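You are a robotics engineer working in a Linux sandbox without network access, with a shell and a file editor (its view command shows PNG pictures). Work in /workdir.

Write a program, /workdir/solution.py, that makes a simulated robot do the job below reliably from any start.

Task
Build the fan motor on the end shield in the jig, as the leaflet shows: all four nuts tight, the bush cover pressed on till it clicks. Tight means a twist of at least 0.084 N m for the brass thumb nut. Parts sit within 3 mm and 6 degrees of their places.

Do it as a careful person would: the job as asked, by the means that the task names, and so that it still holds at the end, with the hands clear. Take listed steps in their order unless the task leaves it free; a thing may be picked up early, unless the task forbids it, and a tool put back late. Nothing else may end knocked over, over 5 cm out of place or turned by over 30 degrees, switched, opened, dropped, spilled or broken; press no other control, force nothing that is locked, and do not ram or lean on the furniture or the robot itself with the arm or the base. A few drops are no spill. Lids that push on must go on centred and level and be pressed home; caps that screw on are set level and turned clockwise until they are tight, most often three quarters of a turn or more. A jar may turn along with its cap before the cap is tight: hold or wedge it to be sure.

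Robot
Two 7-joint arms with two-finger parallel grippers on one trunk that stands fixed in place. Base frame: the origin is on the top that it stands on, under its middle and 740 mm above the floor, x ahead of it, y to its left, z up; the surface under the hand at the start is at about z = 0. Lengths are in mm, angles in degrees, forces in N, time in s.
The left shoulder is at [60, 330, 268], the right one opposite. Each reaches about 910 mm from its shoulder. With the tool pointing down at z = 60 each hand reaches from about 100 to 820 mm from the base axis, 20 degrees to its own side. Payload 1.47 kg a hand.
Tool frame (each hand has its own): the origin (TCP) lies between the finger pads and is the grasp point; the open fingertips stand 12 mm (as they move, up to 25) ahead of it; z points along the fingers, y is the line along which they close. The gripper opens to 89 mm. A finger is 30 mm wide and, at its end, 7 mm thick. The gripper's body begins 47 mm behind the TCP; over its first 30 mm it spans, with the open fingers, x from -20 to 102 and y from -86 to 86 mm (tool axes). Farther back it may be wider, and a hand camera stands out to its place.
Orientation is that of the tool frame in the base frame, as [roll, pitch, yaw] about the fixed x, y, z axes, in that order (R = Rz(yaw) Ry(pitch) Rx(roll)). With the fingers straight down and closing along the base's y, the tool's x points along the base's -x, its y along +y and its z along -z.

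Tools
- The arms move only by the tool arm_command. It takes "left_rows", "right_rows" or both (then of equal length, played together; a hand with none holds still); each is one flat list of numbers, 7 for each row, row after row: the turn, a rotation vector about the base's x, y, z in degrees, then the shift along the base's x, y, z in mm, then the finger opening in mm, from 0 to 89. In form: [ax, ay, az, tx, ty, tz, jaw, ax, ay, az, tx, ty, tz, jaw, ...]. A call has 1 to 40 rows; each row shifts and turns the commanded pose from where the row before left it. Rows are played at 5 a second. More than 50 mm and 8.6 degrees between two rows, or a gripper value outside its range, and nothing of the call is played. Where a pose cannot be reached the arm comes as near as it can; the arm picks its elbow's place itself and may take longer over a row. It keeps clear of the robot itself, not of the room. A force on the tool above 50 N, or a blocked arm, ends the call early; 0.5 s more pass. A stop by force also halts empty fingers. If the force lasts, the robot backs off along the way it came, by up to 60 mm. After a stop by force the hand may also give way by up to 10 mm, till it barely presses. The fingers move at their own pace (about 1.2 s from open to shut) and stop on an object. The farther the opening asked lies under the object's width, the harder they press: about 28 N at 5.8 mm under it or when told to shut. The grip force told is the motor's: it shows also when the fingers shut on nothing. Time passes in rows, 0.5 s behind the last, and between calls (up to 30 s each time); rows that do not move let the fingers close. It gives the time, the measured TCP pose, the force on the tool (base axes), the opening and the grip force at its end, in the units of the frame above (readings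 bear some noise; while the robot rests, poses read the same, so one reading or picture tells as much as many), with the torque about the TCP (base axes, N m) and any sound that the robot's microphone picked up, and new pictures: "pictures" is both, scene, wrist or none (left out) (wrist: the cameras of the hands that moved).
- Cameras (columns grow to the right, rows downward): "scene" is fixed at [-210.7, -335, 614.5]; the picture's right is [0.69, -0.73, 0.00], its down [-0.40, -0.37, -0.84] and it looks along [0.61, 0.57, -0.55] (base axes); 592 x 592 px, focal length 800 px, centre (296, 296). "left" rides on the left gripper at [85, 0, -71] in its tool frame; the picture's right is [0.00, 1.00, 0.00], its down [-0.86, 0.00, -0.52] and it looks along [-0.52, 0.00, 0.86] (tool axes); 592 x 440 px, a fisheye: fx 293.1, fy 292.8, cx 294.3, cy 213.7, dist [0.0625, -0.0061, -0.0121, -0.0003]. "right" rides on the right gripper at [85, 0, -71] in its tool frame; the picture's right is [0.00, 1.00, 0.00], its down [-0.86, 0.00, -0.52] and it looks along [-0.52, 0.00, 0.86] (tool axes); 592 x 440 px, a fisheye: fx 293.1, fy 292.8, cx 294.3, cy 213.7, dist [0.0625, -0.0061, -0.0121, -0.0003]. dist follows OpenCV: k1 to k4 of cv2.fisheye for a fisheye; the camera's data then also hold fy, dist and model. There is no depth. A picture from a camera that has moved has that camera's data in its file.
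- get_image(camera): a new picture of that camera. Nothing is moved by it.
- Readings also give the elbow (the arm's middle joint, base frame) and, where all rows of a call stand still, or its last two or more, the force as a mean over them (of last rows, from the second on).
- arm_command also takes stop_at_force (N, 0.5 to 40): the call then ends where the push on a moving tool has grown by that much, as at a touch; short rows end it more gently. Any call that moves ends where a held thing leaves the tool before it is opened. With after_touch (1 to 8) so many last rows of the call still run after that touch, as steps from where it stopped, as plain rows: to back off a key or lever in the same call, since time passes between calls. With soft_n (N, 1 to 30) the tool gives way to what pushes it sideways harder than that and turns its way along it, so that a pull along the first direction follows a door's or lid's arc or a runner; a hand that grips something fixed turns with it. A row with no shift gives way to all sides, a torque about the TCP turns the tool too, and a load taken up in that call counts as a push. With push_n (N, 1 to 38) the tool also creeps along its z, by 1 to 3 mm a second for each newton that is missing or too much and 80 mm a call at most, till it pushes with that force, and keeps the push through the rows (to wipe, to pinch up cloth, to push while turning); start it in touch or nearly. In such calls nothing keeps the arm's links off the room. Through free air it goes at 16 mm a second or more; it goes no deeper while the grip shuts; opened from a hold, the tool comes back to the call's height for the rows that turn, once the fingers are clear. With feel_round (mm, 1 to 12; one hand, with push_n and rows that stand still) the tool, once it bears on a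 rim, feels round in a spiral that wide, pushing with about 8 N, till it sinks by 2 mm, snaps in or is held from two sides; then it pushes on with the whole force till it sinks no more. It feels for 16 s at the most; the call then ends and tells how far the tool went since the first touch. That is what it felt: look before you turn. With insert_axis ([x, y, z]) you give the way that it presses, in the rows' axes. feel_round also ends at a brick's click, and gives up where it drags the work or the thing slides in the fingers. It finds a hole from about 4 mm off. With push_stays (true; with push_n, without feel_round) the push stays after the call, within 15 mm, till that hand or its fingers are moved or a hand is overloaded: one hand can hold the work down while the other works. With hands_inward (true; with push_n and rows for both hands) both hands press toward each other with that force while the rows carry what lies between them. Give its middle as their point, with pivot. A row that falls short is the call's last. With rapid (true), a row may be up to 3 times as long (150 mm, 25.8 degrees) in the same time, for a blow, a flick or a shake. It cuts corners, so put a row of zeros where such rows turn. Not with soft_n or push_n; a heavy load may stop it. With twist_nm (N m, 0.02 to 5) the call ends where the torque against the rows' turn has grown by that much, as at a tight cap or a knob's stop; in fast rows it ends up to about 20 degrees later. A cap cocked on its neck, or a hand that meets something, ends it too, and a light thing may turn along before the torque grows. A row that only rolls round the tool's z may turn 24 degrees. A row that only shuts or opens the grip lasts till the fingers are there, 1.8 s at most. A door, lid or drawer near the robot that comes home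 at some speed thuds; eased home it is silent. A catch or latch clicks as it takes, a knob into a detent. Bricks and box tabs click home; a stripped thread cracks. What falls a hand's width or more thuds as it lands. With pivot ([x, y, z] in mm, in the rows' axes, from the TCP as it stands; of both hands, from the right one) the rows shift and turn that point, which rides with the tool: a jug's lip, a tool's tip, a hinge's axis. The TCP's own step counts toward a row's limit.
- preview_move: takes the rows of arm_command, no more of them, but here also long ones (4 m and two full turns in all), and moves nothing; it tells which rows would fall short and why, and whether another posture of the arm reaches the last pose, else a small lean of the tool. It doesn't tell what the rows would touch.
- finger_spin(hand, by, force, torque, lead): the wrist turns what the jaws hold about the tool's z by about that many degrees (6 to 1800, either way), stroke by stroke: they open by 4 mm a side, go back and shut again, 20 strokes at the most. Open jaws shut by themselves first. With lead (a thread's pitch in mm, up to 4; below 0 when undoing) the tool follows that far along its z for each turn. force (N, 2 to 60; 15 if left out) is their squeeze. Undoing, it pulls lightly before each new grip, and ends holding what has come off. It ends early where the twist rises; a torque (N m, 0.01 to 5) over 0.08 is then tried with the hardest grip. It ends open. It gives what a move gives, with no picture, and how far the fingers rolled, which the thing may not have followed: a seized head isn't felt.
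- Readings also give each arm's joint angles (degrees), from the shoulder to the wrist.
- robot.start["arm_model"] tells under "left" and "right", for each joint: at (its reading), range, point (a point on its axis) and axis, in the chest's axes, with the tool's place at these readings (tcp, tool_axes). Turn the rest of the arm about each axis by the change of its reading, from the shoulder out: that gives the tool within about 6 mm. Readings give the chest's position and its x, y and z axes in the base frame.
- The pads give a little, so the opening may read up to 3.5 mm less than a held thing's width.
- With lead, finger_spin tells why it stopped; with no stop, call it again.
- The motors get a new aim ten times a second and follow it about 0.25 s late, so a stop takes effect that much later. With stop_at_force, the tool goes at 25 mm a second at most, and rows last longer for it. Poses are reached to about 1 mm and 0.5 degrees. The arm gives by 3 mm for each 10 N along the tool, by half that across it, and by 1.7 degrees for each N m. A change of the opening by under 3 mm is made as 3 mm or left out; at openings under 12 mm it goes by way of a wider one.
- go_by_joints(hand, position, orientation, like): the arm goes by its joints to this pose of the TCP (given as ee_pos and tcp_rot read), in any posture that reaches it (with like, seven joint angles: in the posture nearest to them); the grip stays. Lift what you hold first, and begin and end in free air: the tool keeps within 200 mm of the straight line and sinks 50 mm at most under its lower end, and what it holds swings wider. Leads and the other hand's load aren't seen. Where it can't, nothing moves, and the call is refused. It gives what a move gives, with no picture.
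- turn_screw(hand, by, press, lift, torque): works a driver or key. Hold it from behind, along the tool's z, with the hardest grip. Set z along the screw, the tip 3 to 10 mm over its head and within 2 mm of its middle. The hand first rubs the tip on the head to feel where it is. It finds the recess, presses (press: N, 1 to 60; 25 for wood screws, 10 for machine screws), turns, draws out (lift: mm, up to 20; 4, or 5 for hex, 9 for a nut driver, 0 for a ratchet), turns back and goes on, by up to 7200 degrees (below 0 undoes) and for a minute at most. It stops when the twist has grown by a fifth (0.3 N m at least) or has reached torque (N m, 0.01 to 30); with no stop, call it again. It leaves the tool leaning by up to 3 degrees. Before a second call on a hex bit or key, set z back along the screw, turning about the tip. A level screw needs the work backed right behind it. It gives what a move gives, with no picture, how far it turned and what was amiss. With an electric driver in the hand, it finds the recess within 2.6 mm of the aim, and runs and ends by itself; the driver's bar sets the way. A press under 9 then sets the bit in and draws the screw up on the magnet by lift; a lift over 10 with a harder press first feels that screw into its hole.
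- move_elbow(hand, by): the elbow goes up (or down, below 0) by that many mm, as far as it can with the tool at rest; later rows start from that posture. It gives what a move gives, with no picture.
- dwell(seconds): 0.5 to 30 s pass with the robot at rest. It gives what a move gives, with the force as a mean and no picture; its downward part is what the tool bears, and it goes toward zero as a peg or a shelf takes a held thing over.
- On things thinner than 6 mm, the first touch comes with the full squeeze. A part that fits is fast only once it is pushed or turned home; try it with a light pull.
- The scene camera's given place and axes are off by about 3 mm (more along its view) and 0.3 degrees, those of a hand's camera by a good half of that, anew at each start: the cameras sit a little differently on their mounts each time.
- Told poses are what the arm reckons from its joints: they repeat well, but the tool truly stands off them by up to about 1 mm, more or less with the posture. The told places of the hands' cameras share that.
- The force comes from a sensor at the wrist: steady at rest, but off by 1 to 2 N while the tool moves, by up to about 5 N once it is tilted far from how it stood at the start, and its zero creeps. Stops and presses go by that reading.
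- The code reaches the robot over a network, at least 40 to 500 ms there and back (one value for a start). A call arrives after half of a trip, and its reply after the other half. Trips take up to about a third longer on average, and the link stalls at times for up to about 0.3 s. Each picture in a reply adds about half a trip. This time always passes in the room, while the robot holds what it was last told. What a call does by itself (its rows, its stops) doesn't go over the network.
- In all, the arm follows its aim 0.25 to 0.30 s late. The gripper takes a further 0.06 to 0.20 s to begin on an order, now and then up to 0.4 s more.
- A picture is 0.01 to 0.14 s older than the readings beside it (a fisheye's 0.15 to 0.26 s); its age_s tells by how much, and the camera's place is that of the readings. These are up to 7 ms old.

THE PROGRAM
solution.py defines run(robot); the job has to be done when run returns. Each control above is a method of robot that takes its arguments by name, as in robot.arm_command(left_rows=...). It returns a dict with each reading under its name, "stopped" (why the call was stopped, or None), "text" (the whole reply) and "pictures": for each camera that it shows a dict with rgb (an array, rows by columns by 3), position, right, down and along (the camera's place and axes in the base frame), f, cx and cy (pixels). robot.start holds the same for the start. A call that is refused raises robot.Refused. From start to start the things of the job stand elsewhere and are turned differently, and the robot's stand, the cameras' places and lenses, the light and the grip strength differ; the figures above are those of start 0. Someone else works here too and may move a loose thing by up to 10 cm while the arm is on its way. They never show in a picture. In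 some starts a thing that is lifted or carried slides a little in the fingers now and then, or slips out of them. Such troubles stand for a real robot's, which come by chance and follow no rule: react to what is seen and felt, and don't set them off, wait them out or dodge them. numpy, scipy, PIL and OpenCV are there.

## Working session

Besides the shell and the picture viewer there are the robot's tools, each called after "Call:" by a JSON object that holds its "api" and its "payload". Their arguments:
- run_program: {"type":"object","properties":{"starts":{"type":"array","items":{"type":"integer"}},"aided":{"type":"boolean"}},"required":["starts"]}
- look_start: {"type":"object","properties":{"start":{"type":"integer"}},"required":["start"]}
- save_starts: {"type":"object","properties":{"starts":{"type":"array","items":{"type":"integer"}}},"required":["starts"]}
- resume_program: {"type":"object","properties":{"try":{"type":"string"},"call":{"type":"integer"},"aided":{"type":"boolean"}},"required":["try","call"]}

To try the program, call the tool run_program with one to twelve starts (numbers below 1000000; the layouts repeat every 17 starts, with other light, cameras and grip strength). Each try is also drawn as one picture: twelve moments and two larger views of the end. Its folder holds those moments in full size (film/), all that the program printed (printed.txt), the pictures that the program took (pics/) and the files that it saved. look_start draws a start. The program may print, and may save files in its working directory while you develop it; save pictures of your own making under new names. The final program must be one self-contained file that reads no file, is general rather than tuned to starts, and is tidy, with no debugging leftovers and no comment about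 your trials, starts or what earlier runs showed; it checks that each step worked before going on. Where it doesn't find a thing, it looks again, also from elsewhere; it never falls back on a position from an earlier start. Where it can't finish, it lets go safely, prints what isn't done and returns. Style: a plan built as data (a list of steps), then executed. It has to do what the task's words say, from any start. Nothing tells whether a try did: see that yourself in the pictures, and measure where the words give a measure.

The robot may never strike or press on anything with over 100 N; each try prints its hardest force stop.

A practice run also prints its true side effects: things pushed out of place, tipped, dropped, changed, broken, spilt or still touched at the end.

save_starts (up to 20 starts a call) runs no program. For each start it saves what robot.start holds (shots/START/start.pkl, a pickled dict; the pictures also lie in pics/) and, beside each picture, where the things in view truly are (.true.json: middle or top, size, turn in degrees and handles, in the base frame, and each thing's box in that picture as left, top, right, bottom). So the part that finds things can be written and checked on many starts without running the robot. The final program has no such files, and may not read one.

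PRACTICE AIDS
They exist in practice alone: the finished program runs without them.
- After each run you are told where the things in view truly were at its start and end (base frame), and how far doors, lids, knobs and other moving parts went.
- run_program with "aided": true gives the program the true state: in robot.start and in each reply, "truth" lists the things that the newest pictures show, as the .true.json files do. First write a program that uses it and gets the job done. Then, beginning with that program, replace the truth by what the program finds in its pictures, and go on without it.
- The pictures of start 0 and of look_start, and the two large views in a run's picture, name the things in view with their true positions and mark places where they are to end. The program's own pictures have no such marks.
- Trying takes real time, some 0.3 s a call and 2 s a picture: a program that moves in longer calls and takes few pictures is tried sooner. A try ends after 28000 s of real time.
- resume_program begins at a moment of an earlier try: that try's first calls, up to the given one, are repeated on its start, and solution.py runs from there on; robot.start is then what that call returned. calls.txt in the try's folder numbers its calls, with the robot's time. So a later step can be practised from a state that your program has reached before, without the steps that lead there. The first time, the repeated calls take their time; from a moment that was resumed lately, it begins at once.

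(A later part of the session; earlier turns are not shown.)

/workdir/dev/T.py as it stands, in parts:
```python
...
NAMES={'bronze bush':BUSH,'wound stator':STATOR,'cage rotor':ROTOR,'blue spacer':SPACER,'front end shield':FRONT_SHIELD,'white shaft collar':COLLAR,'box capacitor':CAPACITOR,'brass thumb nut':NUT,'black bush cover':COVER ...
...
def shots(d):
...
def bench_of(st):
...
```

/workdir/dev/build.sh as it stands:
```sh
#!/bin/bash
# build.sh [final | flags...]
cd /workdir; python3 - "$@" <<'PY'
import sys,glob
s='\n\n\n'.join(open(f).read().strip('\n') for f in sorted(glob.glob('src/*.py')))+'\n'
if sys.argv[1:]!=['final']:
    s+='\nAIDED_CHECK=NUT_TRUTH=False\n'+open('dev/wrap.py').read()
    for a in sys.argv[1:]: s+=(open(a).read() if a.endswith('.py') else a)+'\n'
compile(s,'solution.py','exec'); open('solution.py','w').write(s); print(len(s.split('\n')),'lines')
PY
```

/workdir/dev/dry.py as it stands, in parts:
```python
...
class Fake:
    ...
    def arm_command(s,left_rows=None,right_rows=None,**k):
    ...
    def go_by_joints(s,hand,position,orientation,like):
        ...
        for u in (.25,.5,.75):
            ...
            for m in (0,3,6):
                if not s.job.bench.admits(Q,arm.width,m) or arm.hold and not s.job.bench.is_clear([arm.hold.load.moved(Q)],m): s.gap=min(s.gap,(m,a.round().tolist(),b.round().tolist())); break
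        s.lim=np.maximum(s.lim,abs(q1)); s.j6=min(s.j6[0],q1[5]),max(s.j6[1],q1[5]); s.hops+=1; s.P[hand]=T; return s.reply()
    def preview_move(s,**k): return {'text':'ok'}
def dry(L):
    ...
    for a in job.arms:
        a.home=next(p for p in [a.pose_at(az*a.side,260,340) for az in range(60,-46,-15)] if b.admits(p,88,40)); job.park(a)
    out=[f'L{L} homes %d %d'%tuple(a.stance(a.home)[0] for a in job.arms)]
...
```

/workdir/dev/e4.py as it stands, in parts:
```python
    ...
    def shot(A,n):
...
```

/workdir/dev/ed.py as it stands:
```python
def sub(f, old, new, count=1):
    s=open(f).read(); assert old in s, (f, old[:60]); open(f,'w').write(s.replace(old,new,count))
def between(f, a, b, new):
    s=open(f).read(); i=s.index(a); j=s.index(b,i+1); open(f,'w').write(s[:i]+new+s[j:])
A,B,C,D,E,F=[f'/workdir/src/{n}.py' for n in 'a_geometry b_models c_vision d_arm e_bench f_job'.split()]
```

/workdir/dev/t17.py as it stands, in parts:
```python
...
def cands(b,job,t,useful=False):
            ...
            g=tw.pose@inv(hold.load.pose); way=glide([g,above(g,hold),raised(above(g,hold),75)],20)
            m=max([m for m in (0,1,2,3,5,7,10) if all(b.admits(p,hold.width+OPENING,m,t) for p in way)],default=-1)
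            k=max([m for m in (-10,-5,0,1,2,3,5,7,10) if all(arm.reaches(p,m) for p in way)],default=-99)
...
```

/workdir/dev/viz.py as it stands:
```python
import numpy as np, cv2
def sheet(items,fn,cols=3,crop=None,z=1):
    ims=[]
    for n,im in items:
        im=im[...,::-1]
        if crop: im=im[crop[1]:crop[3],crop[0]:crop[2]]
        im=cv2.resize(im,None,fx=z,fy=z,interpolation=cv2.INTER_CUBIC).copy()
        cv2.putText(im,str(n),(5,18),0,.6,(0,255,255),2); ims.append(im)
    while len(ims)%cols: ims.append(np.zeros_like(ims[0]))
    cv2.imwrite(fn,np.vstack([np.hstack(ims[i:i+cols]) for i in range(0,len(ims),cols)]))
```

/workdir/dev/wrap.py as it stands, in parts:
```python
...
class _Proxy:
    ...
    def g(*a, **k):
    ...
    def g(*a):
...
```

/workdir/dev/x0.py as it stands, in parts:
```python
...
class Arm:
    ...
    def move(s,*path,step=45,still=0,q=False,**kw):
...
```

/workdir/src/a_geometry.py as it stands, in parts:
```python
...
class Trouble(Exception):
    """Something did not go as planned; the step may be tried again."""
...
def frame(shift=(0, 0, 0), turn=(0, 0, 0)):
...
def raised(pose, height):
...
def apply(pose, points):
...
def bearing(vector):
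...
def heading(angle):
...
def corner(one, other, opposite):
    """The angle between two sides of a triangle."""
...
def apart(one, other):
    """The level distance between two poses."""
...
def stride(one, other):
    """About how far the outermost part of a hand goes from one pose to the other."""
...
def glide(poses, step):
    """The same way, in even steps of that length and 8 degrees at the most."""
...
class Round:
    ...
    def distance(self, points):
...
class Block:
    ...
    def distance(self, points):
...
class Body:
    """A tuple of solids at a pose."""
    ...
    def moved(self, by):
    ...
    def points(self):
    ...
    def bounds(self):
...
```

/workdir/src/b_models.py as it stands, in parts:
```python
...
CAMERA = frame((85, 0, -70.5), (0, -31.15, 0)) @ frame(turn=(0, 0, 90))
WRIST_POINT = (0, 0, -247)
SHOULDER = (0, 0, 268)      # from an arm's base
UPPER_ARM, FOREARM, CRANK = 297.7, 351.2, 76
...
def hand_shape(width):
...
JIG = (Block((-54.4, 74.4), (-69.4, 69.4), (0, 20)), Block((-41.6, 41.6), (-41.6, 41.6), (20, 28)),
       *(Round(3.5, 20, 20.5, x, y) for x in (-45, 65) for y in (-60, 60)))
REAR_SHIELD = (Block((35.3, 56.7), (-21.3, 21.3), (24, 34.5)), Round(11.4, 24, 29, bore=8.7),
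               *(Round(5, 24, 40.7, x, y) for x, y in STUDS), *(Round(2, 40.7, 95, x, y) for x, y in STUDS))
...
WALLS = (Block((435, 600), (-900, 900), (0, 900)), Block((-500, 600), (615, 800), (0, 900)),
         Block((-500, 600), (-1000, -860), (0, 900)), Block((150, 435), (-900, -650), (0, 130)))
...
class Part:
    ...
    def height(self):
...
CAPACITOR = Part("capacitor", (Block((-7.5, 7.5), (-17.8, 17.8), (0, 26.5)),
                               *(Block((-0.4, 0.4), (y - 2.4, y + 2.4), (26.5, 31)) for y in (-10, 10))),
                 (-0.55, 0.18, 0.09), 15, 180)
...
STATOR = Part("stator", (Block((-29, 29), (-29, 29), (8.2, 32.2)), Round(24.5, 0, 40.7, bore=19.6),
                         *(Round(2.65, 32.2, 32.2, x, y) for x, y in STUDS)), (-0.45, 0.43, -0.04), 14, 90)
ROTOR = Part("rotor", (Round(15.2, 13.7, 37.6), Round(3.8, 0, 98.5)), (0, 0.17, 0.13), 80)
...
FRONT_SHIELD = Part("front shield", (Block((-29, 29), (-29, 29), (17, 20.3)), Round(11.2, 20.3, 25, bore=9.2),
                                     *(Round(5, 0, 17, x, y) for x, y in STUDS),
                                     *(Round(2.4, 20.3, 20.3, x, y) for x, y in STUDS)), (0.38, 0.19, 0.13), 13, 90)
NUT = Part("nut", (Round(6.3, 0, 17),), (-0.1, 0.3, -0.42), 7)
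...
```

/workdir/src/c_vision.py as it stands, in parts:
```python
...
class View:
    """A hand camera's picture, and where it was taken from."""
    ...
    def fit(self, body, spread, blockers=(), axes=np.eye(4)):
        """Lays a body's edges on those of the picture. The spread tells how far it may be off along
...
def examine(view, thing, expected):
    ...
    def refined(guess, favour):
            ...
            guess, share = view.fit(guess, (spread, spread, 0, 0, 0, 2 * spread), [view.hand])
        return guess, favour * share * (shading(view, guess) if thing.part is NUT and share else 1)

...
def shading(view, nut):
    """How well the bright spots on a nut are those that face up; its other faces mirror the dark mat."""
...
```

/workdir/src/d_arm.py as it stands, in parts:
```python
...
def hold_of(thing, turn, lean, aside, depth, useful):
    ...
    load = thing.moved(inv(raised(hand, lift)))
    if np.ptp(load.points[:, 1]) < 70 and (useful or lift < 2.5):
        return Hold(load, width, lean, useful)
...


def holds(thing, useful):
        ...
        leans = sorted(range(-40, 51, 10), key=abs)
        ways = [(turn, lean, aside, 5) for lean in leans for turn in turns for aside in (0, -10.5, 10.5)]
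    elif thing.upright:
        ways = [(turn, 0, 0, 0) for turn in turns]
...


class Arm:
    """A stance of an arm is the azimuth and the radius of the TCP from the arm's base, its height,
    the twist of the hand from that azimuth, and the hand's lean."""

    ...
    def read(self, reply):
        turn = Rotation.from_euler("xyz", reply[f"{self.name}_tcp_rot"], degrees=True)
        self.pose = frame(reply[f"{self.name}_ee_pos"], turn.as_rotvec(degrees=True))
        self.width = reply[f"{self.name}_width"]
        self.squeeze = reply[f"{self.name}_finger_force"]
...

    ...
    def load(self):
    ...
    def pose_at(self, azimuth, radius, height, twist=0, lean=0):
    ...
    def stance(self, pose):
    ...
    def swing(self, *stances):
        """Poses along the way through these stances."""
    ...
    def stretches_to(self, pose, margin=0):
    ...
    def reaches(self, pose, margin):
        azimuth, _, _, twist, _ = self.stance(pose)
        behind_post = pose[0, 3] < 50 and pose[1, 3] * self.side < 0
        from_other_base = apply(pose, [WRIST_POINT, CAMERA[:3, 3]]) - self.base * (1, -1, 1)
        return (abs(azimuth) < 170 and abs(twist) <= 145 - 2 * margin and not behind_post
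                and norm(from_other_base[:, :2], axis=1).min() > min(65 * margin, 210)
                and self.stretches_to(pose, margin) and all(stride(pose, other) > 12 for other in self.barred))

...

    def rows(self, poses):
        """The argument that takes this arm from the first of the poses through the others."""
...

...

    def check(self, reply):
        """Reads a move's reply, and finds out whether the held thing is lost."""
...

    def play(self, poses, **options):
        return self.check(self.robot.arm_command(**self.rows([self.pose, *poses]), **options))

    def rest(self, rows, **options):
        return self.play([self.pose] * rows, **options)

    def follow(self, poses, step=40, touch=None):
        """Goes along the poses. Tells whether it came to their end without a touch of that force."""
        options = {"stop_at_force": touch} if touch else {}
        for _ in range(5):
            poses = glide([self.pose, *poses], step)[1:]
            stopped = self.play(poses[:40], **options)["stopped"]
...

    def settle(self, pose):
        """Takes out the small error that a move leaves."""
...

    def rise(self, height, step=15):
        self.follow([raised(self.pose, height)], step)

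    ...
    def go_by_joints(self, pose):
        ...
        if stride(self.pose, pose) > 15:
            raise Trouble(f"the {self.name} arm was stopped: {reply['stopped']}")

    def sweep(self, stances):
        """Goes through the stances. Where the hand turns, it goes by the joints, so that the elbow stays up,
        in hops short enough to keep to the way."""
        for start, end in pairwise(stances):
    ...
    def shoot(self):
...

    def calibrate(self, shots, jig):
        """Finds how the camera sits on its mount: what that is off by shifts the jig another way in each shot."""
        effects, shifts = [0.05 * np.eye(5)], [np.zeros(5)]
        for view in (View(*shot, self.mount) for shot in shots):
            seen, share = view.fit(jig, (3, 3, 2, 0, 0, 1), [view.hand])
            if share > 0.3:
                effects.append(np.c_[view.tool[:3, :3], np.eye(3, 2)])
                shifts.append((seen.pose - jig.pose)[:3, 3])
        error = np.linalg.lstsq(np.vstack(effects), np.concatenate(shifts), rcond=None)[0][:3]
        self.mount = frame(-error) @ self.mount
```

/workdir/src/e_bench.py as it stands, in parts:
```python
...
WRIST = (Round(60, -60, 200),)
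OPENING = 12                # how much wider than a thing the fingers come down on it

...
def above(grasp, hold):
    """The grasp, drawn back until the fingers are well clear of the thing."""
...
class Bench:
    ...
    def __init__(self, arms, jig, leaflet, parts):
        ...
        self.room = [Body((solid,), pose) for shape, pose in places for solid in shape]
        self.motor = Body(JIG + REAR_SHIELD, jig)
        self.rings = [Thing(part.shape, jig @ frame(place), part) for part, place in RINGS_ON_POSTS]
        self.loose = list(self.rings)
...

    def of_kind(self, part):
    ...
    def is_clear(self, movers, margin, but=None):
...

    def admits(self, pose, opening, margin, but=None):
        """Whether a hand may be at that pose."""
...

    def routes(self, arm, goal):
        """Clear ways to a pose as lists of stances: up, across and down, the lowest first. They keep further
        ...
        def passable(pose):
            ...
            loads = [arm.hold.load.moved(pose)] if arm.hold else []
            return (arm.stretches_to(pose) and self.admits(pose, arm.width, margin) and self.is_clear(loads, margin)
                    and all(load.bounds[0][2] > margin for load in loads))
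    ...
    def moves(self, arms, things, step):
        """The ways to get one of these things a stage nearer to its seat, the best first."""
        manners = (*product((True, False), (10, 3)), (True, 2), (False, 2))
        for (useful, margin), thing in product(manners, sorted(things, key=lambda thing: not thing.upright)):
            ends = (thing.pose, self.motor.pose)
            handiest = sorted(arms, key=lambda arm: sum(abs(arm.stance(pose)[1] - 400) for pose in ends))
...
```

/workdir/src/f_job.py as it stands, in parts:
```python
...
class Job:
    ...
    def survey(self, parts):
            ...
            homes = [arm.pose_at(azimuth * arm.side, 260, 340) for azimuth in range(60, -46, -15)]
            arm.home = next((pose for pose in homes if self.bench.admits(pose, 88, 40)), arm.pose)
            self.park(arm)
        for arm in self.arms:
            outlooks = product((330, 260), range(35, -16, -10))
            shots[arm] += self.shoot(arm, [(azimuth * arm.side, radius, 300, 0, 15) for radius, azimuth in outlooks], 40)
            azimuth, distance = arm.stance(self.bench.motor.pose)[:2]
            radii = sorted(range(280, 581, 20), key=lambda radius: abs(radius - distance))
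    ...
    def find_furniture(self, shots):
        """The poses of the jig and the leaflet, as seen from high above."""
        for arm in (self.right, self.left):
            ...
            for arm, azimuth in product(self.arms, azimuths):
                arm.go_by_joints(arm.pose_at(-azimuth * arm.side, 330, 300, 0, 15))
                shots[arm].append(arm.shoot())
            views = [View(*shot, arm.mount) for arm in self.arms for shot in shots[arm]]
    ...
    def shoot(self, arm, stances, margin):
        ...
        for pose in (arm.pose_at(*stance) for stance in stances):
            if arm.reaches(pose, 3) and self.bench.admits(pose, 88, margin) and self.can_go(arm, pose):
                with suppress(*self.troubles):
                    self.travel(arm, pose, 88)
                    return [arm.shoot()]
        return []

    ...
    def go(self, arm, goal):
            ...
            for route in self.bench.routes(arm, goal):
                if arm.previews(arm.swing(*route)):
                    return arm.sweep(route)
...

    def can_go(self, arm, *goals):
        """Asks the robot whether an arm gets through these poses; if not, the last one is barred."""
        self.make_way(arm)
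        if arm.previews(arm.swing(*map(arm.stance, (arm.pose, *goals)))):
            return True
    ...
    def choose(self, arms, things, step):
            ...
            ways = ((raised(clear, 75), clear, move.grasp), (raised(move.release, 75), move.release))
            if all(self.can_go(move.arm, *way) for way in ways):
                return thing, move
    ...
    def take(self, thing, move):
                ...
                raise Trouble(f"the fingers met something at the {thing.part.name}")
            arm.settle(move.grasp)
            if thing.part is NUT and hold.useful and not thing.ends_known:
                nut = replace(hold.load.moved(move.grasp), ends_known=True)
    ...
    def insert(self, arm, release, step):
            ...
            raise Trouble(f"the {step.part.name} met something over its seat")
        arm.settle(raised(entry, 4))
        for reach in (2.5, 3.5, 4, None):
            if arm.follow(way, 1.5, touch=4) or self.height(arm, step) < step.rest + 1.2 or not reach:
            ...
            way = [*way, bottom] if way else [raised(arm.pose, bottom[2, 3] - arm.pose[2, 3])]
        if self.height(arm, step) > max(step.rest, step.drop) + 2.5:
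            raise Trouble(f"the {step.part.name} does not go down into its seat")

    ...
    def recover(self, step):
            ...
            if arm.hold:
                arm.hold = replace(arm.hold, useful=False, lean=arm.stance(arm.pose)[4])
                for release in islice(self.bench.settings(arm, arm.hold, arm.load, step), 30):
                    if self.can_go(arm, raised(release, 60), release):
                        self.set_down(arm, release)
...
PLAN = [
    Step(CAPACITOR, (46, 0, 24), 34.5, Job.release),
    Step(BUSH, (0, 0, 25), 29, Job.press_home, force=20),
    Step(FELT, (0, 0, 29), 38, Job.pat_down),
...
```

```bash
cd /workdir; cp -r src dev/src_017; python3 - <<'E'
exec(open('/workdir/dev/ed.py').read())
# vision
sub(C,"        return guess, favour * share * (shading(view, guess) if thing.part is NUT and share else 1)",
      "        return guess, favour * share * ((2 + shading(view, guess)) / 3 if thing.part is NUT and share else 1)")
# holds
sub(D,"    if np.ptp(load.points[:, 1]) < 70 and (useful or lift < 2.5):",
      "    if np.ptp(load.points[:, 1]) < 70 and (useful or lift < (8 if thing.lying and not aside else 2.5)):")
sub(D,"""        ways = [(turn, lean, aside, 5) for lean in leans for turn in turns for aside in (0, -10.5, 10.5)]""",
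"""        ways = [(turn, lean, aside, 5) for lean in leans for turn in turns
                for aside in sorted((0, -10.5, 10.5), key=lambda aside: abs(aside + 0.4 * lean))]""")
# aim
sub(D,"""        self.pose = frame(reply[f"{self.name}_ee_pos"], turn.as_rotvec(degrees=True))
""","""        self.pose = self.aim = frame(reply[f"{self.name}_ee_pos"], turn.as_rotvec(degrees=True))
""")
sub(D,'''    the twist of the hand from that azimuth, and the hand's lean."""''','''    the twist of the hand from that azimuth, and the hand's lean. Its pose is the one measured;
    its aim is the one commanded, from which rows count."""''')
between(D,"    def rows(self, poses):","    def check(self, reply):",'''    def elbow_at(self, pose):
        """About where the elbow stands when it is straight up."""
        wrist = apply(pose, WRIST_POINT) - self.base - SHOULDER
        span = norm(wrist[:2]) - CRANK, wrist[2]
        ahead, up, _ = UPPER_ARM * heading(bearing(span) + corner(UPPER_ARM, norm(span), FOREARM))
        return self.base + SHOULDER + ahead * heading(bearing(wrist)) + (0, 0, up)

    def rows(self, poses, opening):
        """The argument that takes this arm through the poses."""
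        rows = [[*Rotation.from_matrix(end[:3, :3] @ start[:3, :3].T).as_rotvec(degrees=True),
                 *(end - start)[:3, 3], opening] for start, end in pairwise([self.aim, *poses])]
        return {f"{self.name}_rows": np.round(rows, 3).ravel().tolist()}

    def previews(self, poses, opening):
        """Whether the robot says that it can go through these poses."""
        picks = np.linspace(0, len(poses) - 1, min(len(poses), 40)).round().astype(int)
        return "fall short" not in self.robot.preview_move(**self.rows([poses[pick] for pick in picks], opening))["text"]

''')
between(D,"    def play(self, poses, **options):","    def follow(",'''    def play(self, poses, **options):
        reply = self.check(self.robot.arm_command(**self.rows(poses, self.jaw), **options))
        if not reply["stopped"] and "push_n" not in options and stride(self.pose, poses[-1]) < 2.5:
            self.aim = poses[-1]
        return reply

    def rest(self, rows, **options):
        return self.play([self.aim] * rows, **options)

''')
sub(D,"poses = glide([self.pose, *poses], step)[1:]","poses = glide([self.aim, *poses], step)[1:]")
between(D,"    def settle(self, pose):","    def rise(","")
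sub(D,"self.follow([raised(self.pose, height)], step)","self.follow([raised(self.aim, height)], step)")
sub(D,"""            raise Trouble(f"the {self.name} arm was stopped: {reply['stopped']}")

    def sweep""","""            raise Trouble(f"the {self.name} arm was stopped: {reply['stopped']}")
        if stride(self.pose, pose) < 2.5:
            self.aim = pose

    def sweep""")
sub(D,"""        behind_post = pose[0, 3] < 50 and pose[1, 3] * self.side < 0
""","""        behind_post = any(x < 50 and y * self.side < 0 for x, y, _ in apply(pose, [(0, 0, 0), WRIST_POINT]))
""")
sub(D,"stride(pose, other) > 12 for other in self.barred","stride(pose, other) > 5 for other in self.barred")
between(D,"    def calibrate(self, shots, jig):","\0" ,"") if False else None
s=open(D).read(); i=s.index("    def calibrate(self, shots, jig):")
open(D,'w').write(s[:i]+'''    def calibrate(self, shots, jig):
        """Finds how the camera sits on its mount: what that is off by shifts the jig another way in each shot."""
        for spread in (4, 3, 1.5):
            effects, shifts = [0.05 * np.eye(5)], [np.zeros(5)]
            for view in (View(*shot, self.mount) for shot in shots):
                seen, share = view.fit(jig, (spread, spread, spread, 0, 0, 1), [view.hand])
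                effects.append(share ** 2 * np.c_[view.tool[:3, :3], np.eye(3, 2)])
                shifts.append(share ** 2 * (seen.pose - jig.pose)[:3, 3])
            error = np.linalg.lstsq(np.vstack(effects), np.concatenate(shifts), rcond=None)[0]
            self.mount, jig = frame(-error[:3]) @ self.mount, jig.moved(frame((*error[3:], 0)))
''')
# bench
sub(E,"""        self.motor = Body(JIG + REAR_SHIELD, jig)
""","""        self.walls = Body(WALLS, jig)
        self.motor = Body(JIG + REAR_SHIELD, jig)
""")
between(E,"    def admits(self, pose,","    def routes(",'''    def admits(self, arm, pose, opening, margin, but=None):
        """Whether an arm may have its hand at that pose."""
        movers = [Body(hand_shape(round(opening)), pose)]
        wrist = apply(pose, WRIST_POINT)
        if wrist[2] < 200:
            movers.append(Body(WRIST, frame(wrist)))
        return (movers[0].bounds[0][2] > 1 and self.walls.distance(arm.elbow_at(pose)) > ELBOW
                and self.is_clear(movers, margin, but))

''')
sub(E,"OPENING = 12 ","ELBOW = 105                 # the room that an elbow needs round it\nOPENING = 12 ")
s=open(E).read(); s=s.replace("self.admits(pose,","self.admits(arm, pose,"); open(E,'w').write(s)
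s=open(F).read(); s=s.replace("bench.admits(pose,","bench.admits(arm, pose,"); open(F,'w').write(s)
sub(E,'''        """The ways to get one of these things a stage nearer to its seat, the best first."""
        manners = (*product((True, False), (10, 3)), (True, 2), (False, 2))
        for (useful, margin), thing in product(manners, sorted(things, key=lambda thing: not thing.upright)):
''','''        """The ways to get one of these things a stage nearer to its seat, the best first. Of like things,
        the one nearest to the motor is taken first, before the motor grows in its way."""
        things = sorted(things, key=lambda thing: (not thing.upright, apart(thing.pose, self.motor.pose)))
        for thing, (useful, margin) in product(things, (*product((True, False), (10, 3)), (True, 2), (False, 2))):
''')
# job
sub(F,"""                arm.go_by_joints(arm.pose_at(-azimuth * arm.side, 330, 300, 0, 15))
""","""                arm.go_by_joints(arm.pose_at(-azimuth * arm.side, 310 + 1.5 * azimuth, 300, 0, 15))
""")
sub(F,'''        """The poses of the jig and the leaflet, as seen from high above."""''','''        """The poses of the jig and the leaflet, as seen from high above. An arm stretches as it turns
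        inward, which keeps its elbow off the walls."""''')
sub(F,"self.can_go(arm, pose):","self.can_go(arm, 88, pose):")
sub(F,"if arm.previews(arm.swing(*route)):","if arm.previews(arm.swing(*route), arm.jaw):")
sub(F,"def can_go(self, arm, *goals):","def can_go(self, arm, opening, *goals):")
sub(F,"if arm.previews(arm.swing(*map(arm.stance, (arm.pose, *goals)))):","if arm.previews(arm.swing(*map(arm.stance, (arm.pose, *goals))), min(opening, 88)):")
sub(F,"self.can_go(move.arm, *way)","self.can_go(move.arm, move.hold.width + OPENING, *way)")
sub(F,"self.can_go(arm, raised(release, 60), release)","self.can_go(arm, arm.hold.width + OPENING, raised(release, 60), release)")
sub(F,"            arm.settle(move.grasp)\n","")
sub(F,"        arm.settle(raised(entry, 4))\n","")
sub(F,"arm.hold = replace(arm.hold, useful=False, lean=arm.stance(arm.pose)[4])","arm.hold = replace(arm.hold, useful=False)")
sub(F,"""        if self.height(arm, step) > max(step.rest, step.drop) + 2.5:
""","""        if self.height(arm, step) > max(step.rest, step.drop) + 2.5 or apart(arm.pose, seated) > 7:
""")
E
sed -i 's/admits(Q,/admits(arm,Q,/; s/b.admits(p,88,40)/b.admits(a,p,88,40)/' dev/dry.py; sed -i 's/b.admits(p,/b.admits(arm,p,/' dev/t17.py; dev/build.sh final; awk 'length>120{print FILENAME": "FNR": "length}' src/*.py
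```

```text
1479 lines
src/d_arm.py: 148: 121
src/e_bench.py: 93: 121
src/e_bench.py: 118: 127
src/f_job.py: 25: 121
```

```bash
cd /workdir; export OMP_NUM_THREADS=1; cat > dev/t19.py <<'E'
exec(open('/workdir/dev/T.py').read())
np.set_printoptions(precision=1)
for d in sys.argv[1:]:
    S=shots(d); out=[d[5:]]
    for h in ('left','right'):
        cs=[m for m in S if m['hand']==h and m['tag']=='survey' and abs(m['tool'][2,3]-175)<3]
        if not cs: continue
        a=Arm.__new__(Arm); a.mount=CAMERA; a.calibrate([(m['cam'],m['tool'],m['w']) for m in cs],Body(JIG+REAR_SHIELD,cs[0]['state']['room_jig']))
        later=[m for m in S if m['hand']==h and m['tag']=='fetch']
        old=later[0]['mount'] if later else CAMERA; E=[]
        for m in later:
            if not 45<m['tool'][2,3]<140 or not m['truth']: continue
            p=PLAN[m['state']['step']].part
            if p in (ROTOR,STATOR,FRONT_SHIELD,CAPACITOR): continue
            b=bench_of(m['state']); c=b.of_kind(p)
            if not c: continue
            t=min(c,key=lambda t:norm(t.middle-apply(m['tool'],(0,0,60)))); T=[x for x in m['truth'] if NAMES.get(x['name']) is p and norm(x['centre']-t.middle)<8]
            if not T: continue
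            e=[]
            for M in (old,a.mount):
                v=View(m['cam'],m['tool'],m['w'],M); g=t
                for sp in (3,1): g,_=v.fit(g,(sp,sp,0,0,0,2*sp),[v.hand])
                e.append(norm((g.middle-T[0]['centre'])[:2]))
            E.append(e)
        out+=[h[0],len(cs),(a.mount-old)[:3,3],np.median(E,0) if E else '']
    print(*out,flush=True)
E
(python3 dev/t19.py $(ls -d runs/017_*) > dev/o1.txt & python3 dev/t19.py $(ls -d runs/016_*) > dev/o2.txt; wait); cat dev/o1.txt dev/o2.txt
```

```text
017_start15
017_start52 l 3 [-0.  0.  0.] [0.3 0.3] r 3 [ 0. -0. -0.] [1.6 1.6]
017_start54 l 3 [ 0.  0. -0.] [0.9 0.9] r 3 [-0.  0. -0.] [1. 1.]
017_start56 l 3 [-0.  0.  0.] [0.9 0.9] r 3 [-0.  0.  0.] [0.6 0.5]
017_start6 l 3 [ 0. -0. -0.] [0.5 0.5] r 3 [ 1.7 -1.2 -0.2] [2.5 0.9]
017_start64 l 3 [ 0. -0. -0.] [0.3 0.3] r 3 [-0.  0.  0.] [0.7 0.7]
017_start65 l 3 [ 0. -0. -0.] [0.8 0.8] r 3 [-0.  0.  0.] [0.8 0.8]
017_start68 l 3 [ 0. -0. -0.] [0.6 0.6] r 3 [-0. -0. -0.] [0.5 0.5]
017_start70 l 3 [-0.  0.  0.] [0.6 0.6] r 3 [-0. -0.  0.] [0.8 0.8]
017_start77 l 3 [ 0.  0. -0.] [0.9 0.9] r 3 [-0. -0. -0.] [0.5 0.5]
017_start79 l 3 [-0. -0.  0.] [0.5 0.5] r 3 [-0.  0.  0.] [1.2 1.2]
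017_start84 l 3 [ 0.  0. -0.] [0.5 0.5] r 3 [ 0.  0. -0.] [0.8 0.8]
016_start15 l 3 [-0. -0. -0.] [0.7 0.7] r 3 [ 0.  -0.1  0.1] [1.1 1. ]
016_start4 l 3 [-0. -0.  0.] [0.5 0.5] r 3 [ 0. -0.  0.] [0.9 0.9]
016_start52 l 3 [0. 0. 0.] [0.2 0.2] r 3 [ 0.  0. -0.] [1.2 1.2]
016_start54 l 3 [ 0.1  1.4 -4.8]  r 3 [-0.7  1.1  0.6] 
016_start56 l 3 [ 0. -0.  0.] [0.8 0.8] r 3 [-0. -0.  0.] [0.9 0.9]
016_start58 l 3 [ 0.  0. -0.] [0.8 0.8] r 3 [-0.  0.  0.] [0.6 0.7]
016_start59 l 3 [0. 0. 0.] [0.8 0.8] r 3 [ 0.  0. -0.] [0.7 0.7]
016_start6 l 3 [-0. -0. -0.] [0.2 0.2] r 3 [ 0.  -0.  -0.1] [0.8 0.8]
016_start61 l 3 [-0.  0.  0.] [1.2 1.2] r 3 [ 0. -0. -0.] [0.6 0.6]
016_start63 l 3 [-0. -0.  0.] [0.7 0.7] r 3 [ 0.  0. -0.] [1.2 1.2]bash:  8203 Killed                     python3 dev/t19.py $(ls -d runs/016_*) > dev/o2.txt
```

```bash
cd /workdir; export OMP_NUM_THREADS=1; (timeout 560 python3 dev/dry.py 3 6 15 0 1 2 4 5 > dev/o1.txt 2>&1 & timeout 560 python3 dev/dry.py 7 8 9 10 11 12 13 14 16 > dev/o2.txt 2>&1; wait); cat dev/o1.txt dev/o2.txt
```

```text
L3 homes 59 -45 | bush l SHIFT [-41, 145, 33, 4, -10]>[-58, 273, 33, 0, -10] | front l SHIFT [15, 187, 34, -40, -10]>[62, 283, 34, 0, -10] | nut l SHIFT [-75, 150, 30, 22, -20]>[-76, 284, 30, 47, -20] | cpu 7 rows 934 hops 119
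L6 homes 45 -59 | nut r SHIFT [80, 525, 29, -115, -10]>[54, 452, 29, 0, -10] | nut r SHIFT [1, 113, 31, -37, -30]>[6, 298, 31, 0, -30] | bush l SHIFT [-154, 114, 31, 35, -30]>[76, 280, 31, -88, -30] | cpu 8 rows 984 hops 134
L15 homes 59 -14 | bush l SHIFT [-41, 125, 34, -6, -20]>[-50, 277, 34, 0, -20] | stato l SHIFT [99, 169, 38, 67, -20]>[86, 276, 38, 0, -20] | cpu 6 rows 885 hops 121
L0 homes 59 -29 | rotor l SHIFT [10, 146, 104, 0, -10]>[14, 283, 104, 0, -10] | cpu 5 rows 827 hops 120
L1 homes 29 -59 | rotor l SHIFT [-58, 99, 104, 5, -20]>[-42, 287, 104, 0, -20] | nut r SHIFT [-1, 176, 29, 22, -10]>[-4, 284, 29, 2, -10] | cpu 6 rows 877 hops 131
L2 homes 45 -59 | capac l SHIFT [-82, 538, 39, 96, -20]>[-73, 525, 39, 44, -20] | rotor l use [-17, 292, 31, -72, -20]>[8, 512, 31, -62, 70] | front l SHIFT [-80, 337, 30, 42, -20]>[-72, 411, 30, 43, -20] | cpu 6 rows 945 hops 122
L4 homes 59 14 | rotor l use [2, 373, 31, -137, -20]>[16, 392, 31, -62, 70] | front l SHIFT [-83, 153, 28, 82, -30]>[-66, 297, 28, 0, -30] | nut l SHIFT [-28, 201, 31, 96, -30]>[-52, 290, 31, 2, -30] | cpu 9 rows 960 hops 129
L5 homes 59 14 | bush l SHIFT [-40, 182, 31, -2, -10]>[-50, 283, 31, 0, -10] | nut l SHIFT [-79, 306, 30, 109, -20]>[-74, 325, 30, 0, -20] | cpu 7 rows 871 hops 125
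L7 homes 59 -45 | front l SHIFT [-24, 170, 32, 14, -10]>[46, 293, 32, 0, -10] | nut l SHIFT [-75, 563, 29, 86, -10]>[-74, 528, 29, 45, -10] | cover l SHIFT [-56, 173, 32, 6, -10]>[-66, 283, 32, 0, -10] | cpu 6 rows 919 hops 139
L8 homes 59 14 | front l SHIFT [-31, 117, 37, 43, -30]>[-58, 279, 37, 0, -30] | cpu 7 rows 825 hops 111
L9 homes 45 -59 | stato l SHIFT [-65, 182, 35, 18, -10]>[-66, 283, 35, 0, -10] | rotor l SHIFT [-7, 319, 35, -30, 0]>[-29, 273, 35, -117, 0] | rotor l use [-32, 266, 31, -114, -20]>[8, 472, 31, -62, 70] | cpu 28 rows 936 hops 138
L10 homes 59 -59 | rotor l SHIFT [-39, 414, 35, 41, 0]>[-44, 458, 35, -43, 0] | rotor l use [-45, 463, 31, -42, -20]>[-52, 512, 31, 62, 70] | nut r SHIFT [89, 435, 27, -116, 0]>[77, 400, 27, 1, 0] | colla l SHIFT [-74, 190, 29, -5, -10]>[-74, 283, 29, 0, -10] | cpu 6 rows 994 hops 136
L11 homes 59 14 | cover l SHIFT [-45, 181, 32, -7, -10]>[-58, 283, 32, 0, -10] | cpu 7 rows 822 hops 109
L12 homes 45 -59 | stato l SHIFT [22, 143, 38, 37, -20]>[38, 276, 38, 0, -20] | bush l SHIFT [-32, 166, 29, -5, -10]>[-32, 290, 29, 43, -10] | cpu 5 rows 868 hops 113
L13 homes 29 -59 | nut l SHIFT [-82, 152, 30, 24, -20]>[-74, 285, 30, 0, -20] | bush r SHIFT [85, 580, 31, -135, -30]>[77, 487, 31, -44, -30] | cpu 6 rows 871 hops 127
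L14 homes 59 14 | nut l SHIFT [-86, 357, 31, 84, -30]>[-75, 370, 31, 1, -30] | cpu 7 rows 827 hops 117
L16 homes 59 -45 | bush l SHIFT [-43, 168, 31, -13, -10]>[-10, 283, 31, 0, -10] | space l SHIFT [-70, 123, 30, 7, -20]>[-74, 317, 30, 0, -20] | front l SHIFT [-3, 176, 34, -18, -10]>[46, 283, 34, 0, -10] | cpu 6 rows 937 hops 133
```

```bash
cd /workdir; python3 - <<'E'
exec(open('/workdir/dev/ed.py').read())
sub(F,"""                arm.go_by_joints(arm.pose_at(-azimuth * arm.side, 310 + 1.5 * azimuth, 300, 0, 15))
                shots[arm].append(arm.shoot())
""","""                with suppress(*self.troubles):
                    arm.go_by_joints(arm.pose_at(-azimuth * arm.side, 310 + 1.5 * azimuth, 300, 0, 15))
                shots[arm].append(arm.shoot())
""")
sub(F,"""            outlooks = product((330, 260), range(35, -16, -10))
            shots[arm] += self.shoot(arm, [(azimuth * arm.side, radius, 300, 0, 15) for radius, azimuth in outlooks], 40)
""","""            outward = [(azimuth * arm.side, radius, 300, 0, 15)
                       for radius, azimuth in product((330, 260), range(35, -16, -10))]
            shots[arm] += self.shoot(arm, outward, 40)
""")
sub(D,"""        return "fall short" not in self.robot.preview_move(**self.rows([poses[pick] for pick in picks], opening))["text"]
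""","""        reply = self.robot.preview_move(**self.rows([poses[pick] for pick in picks], opening))
        return "fall short" not in reply["text"]
""")
sub(E,"""            return (arm.stretches_to(pose) and self.admits(arm, pose, arm.width, margin) and self.is_clear(loads, margin)
                    and all(load.bounds[0][2] > margin for load in loads))""","""            return (arm.stretches_to(pose) and self.admits(arm, pose, arm.width, margin)
                    and self.is_clear(loads, margin) and all(load.bounds[0][2] > margin for load in loads))""")
sub(E,"""                    arm.reaches(pose, margin) and self.admits(arm, pose, hold.width + OPENING, margin, thing) for pose in way):""",
"""                    arm.reaches(pose, margin) and self.admits(arm, pose, hold.width + OPENING, margin, thing)
                    for pose in way):""")
E
awk 'length>120{print FILENAME": "FNR": "length}' src/*.py; dev/build.sh AIDED_CHECK=True
```

```text
1584 lines
```

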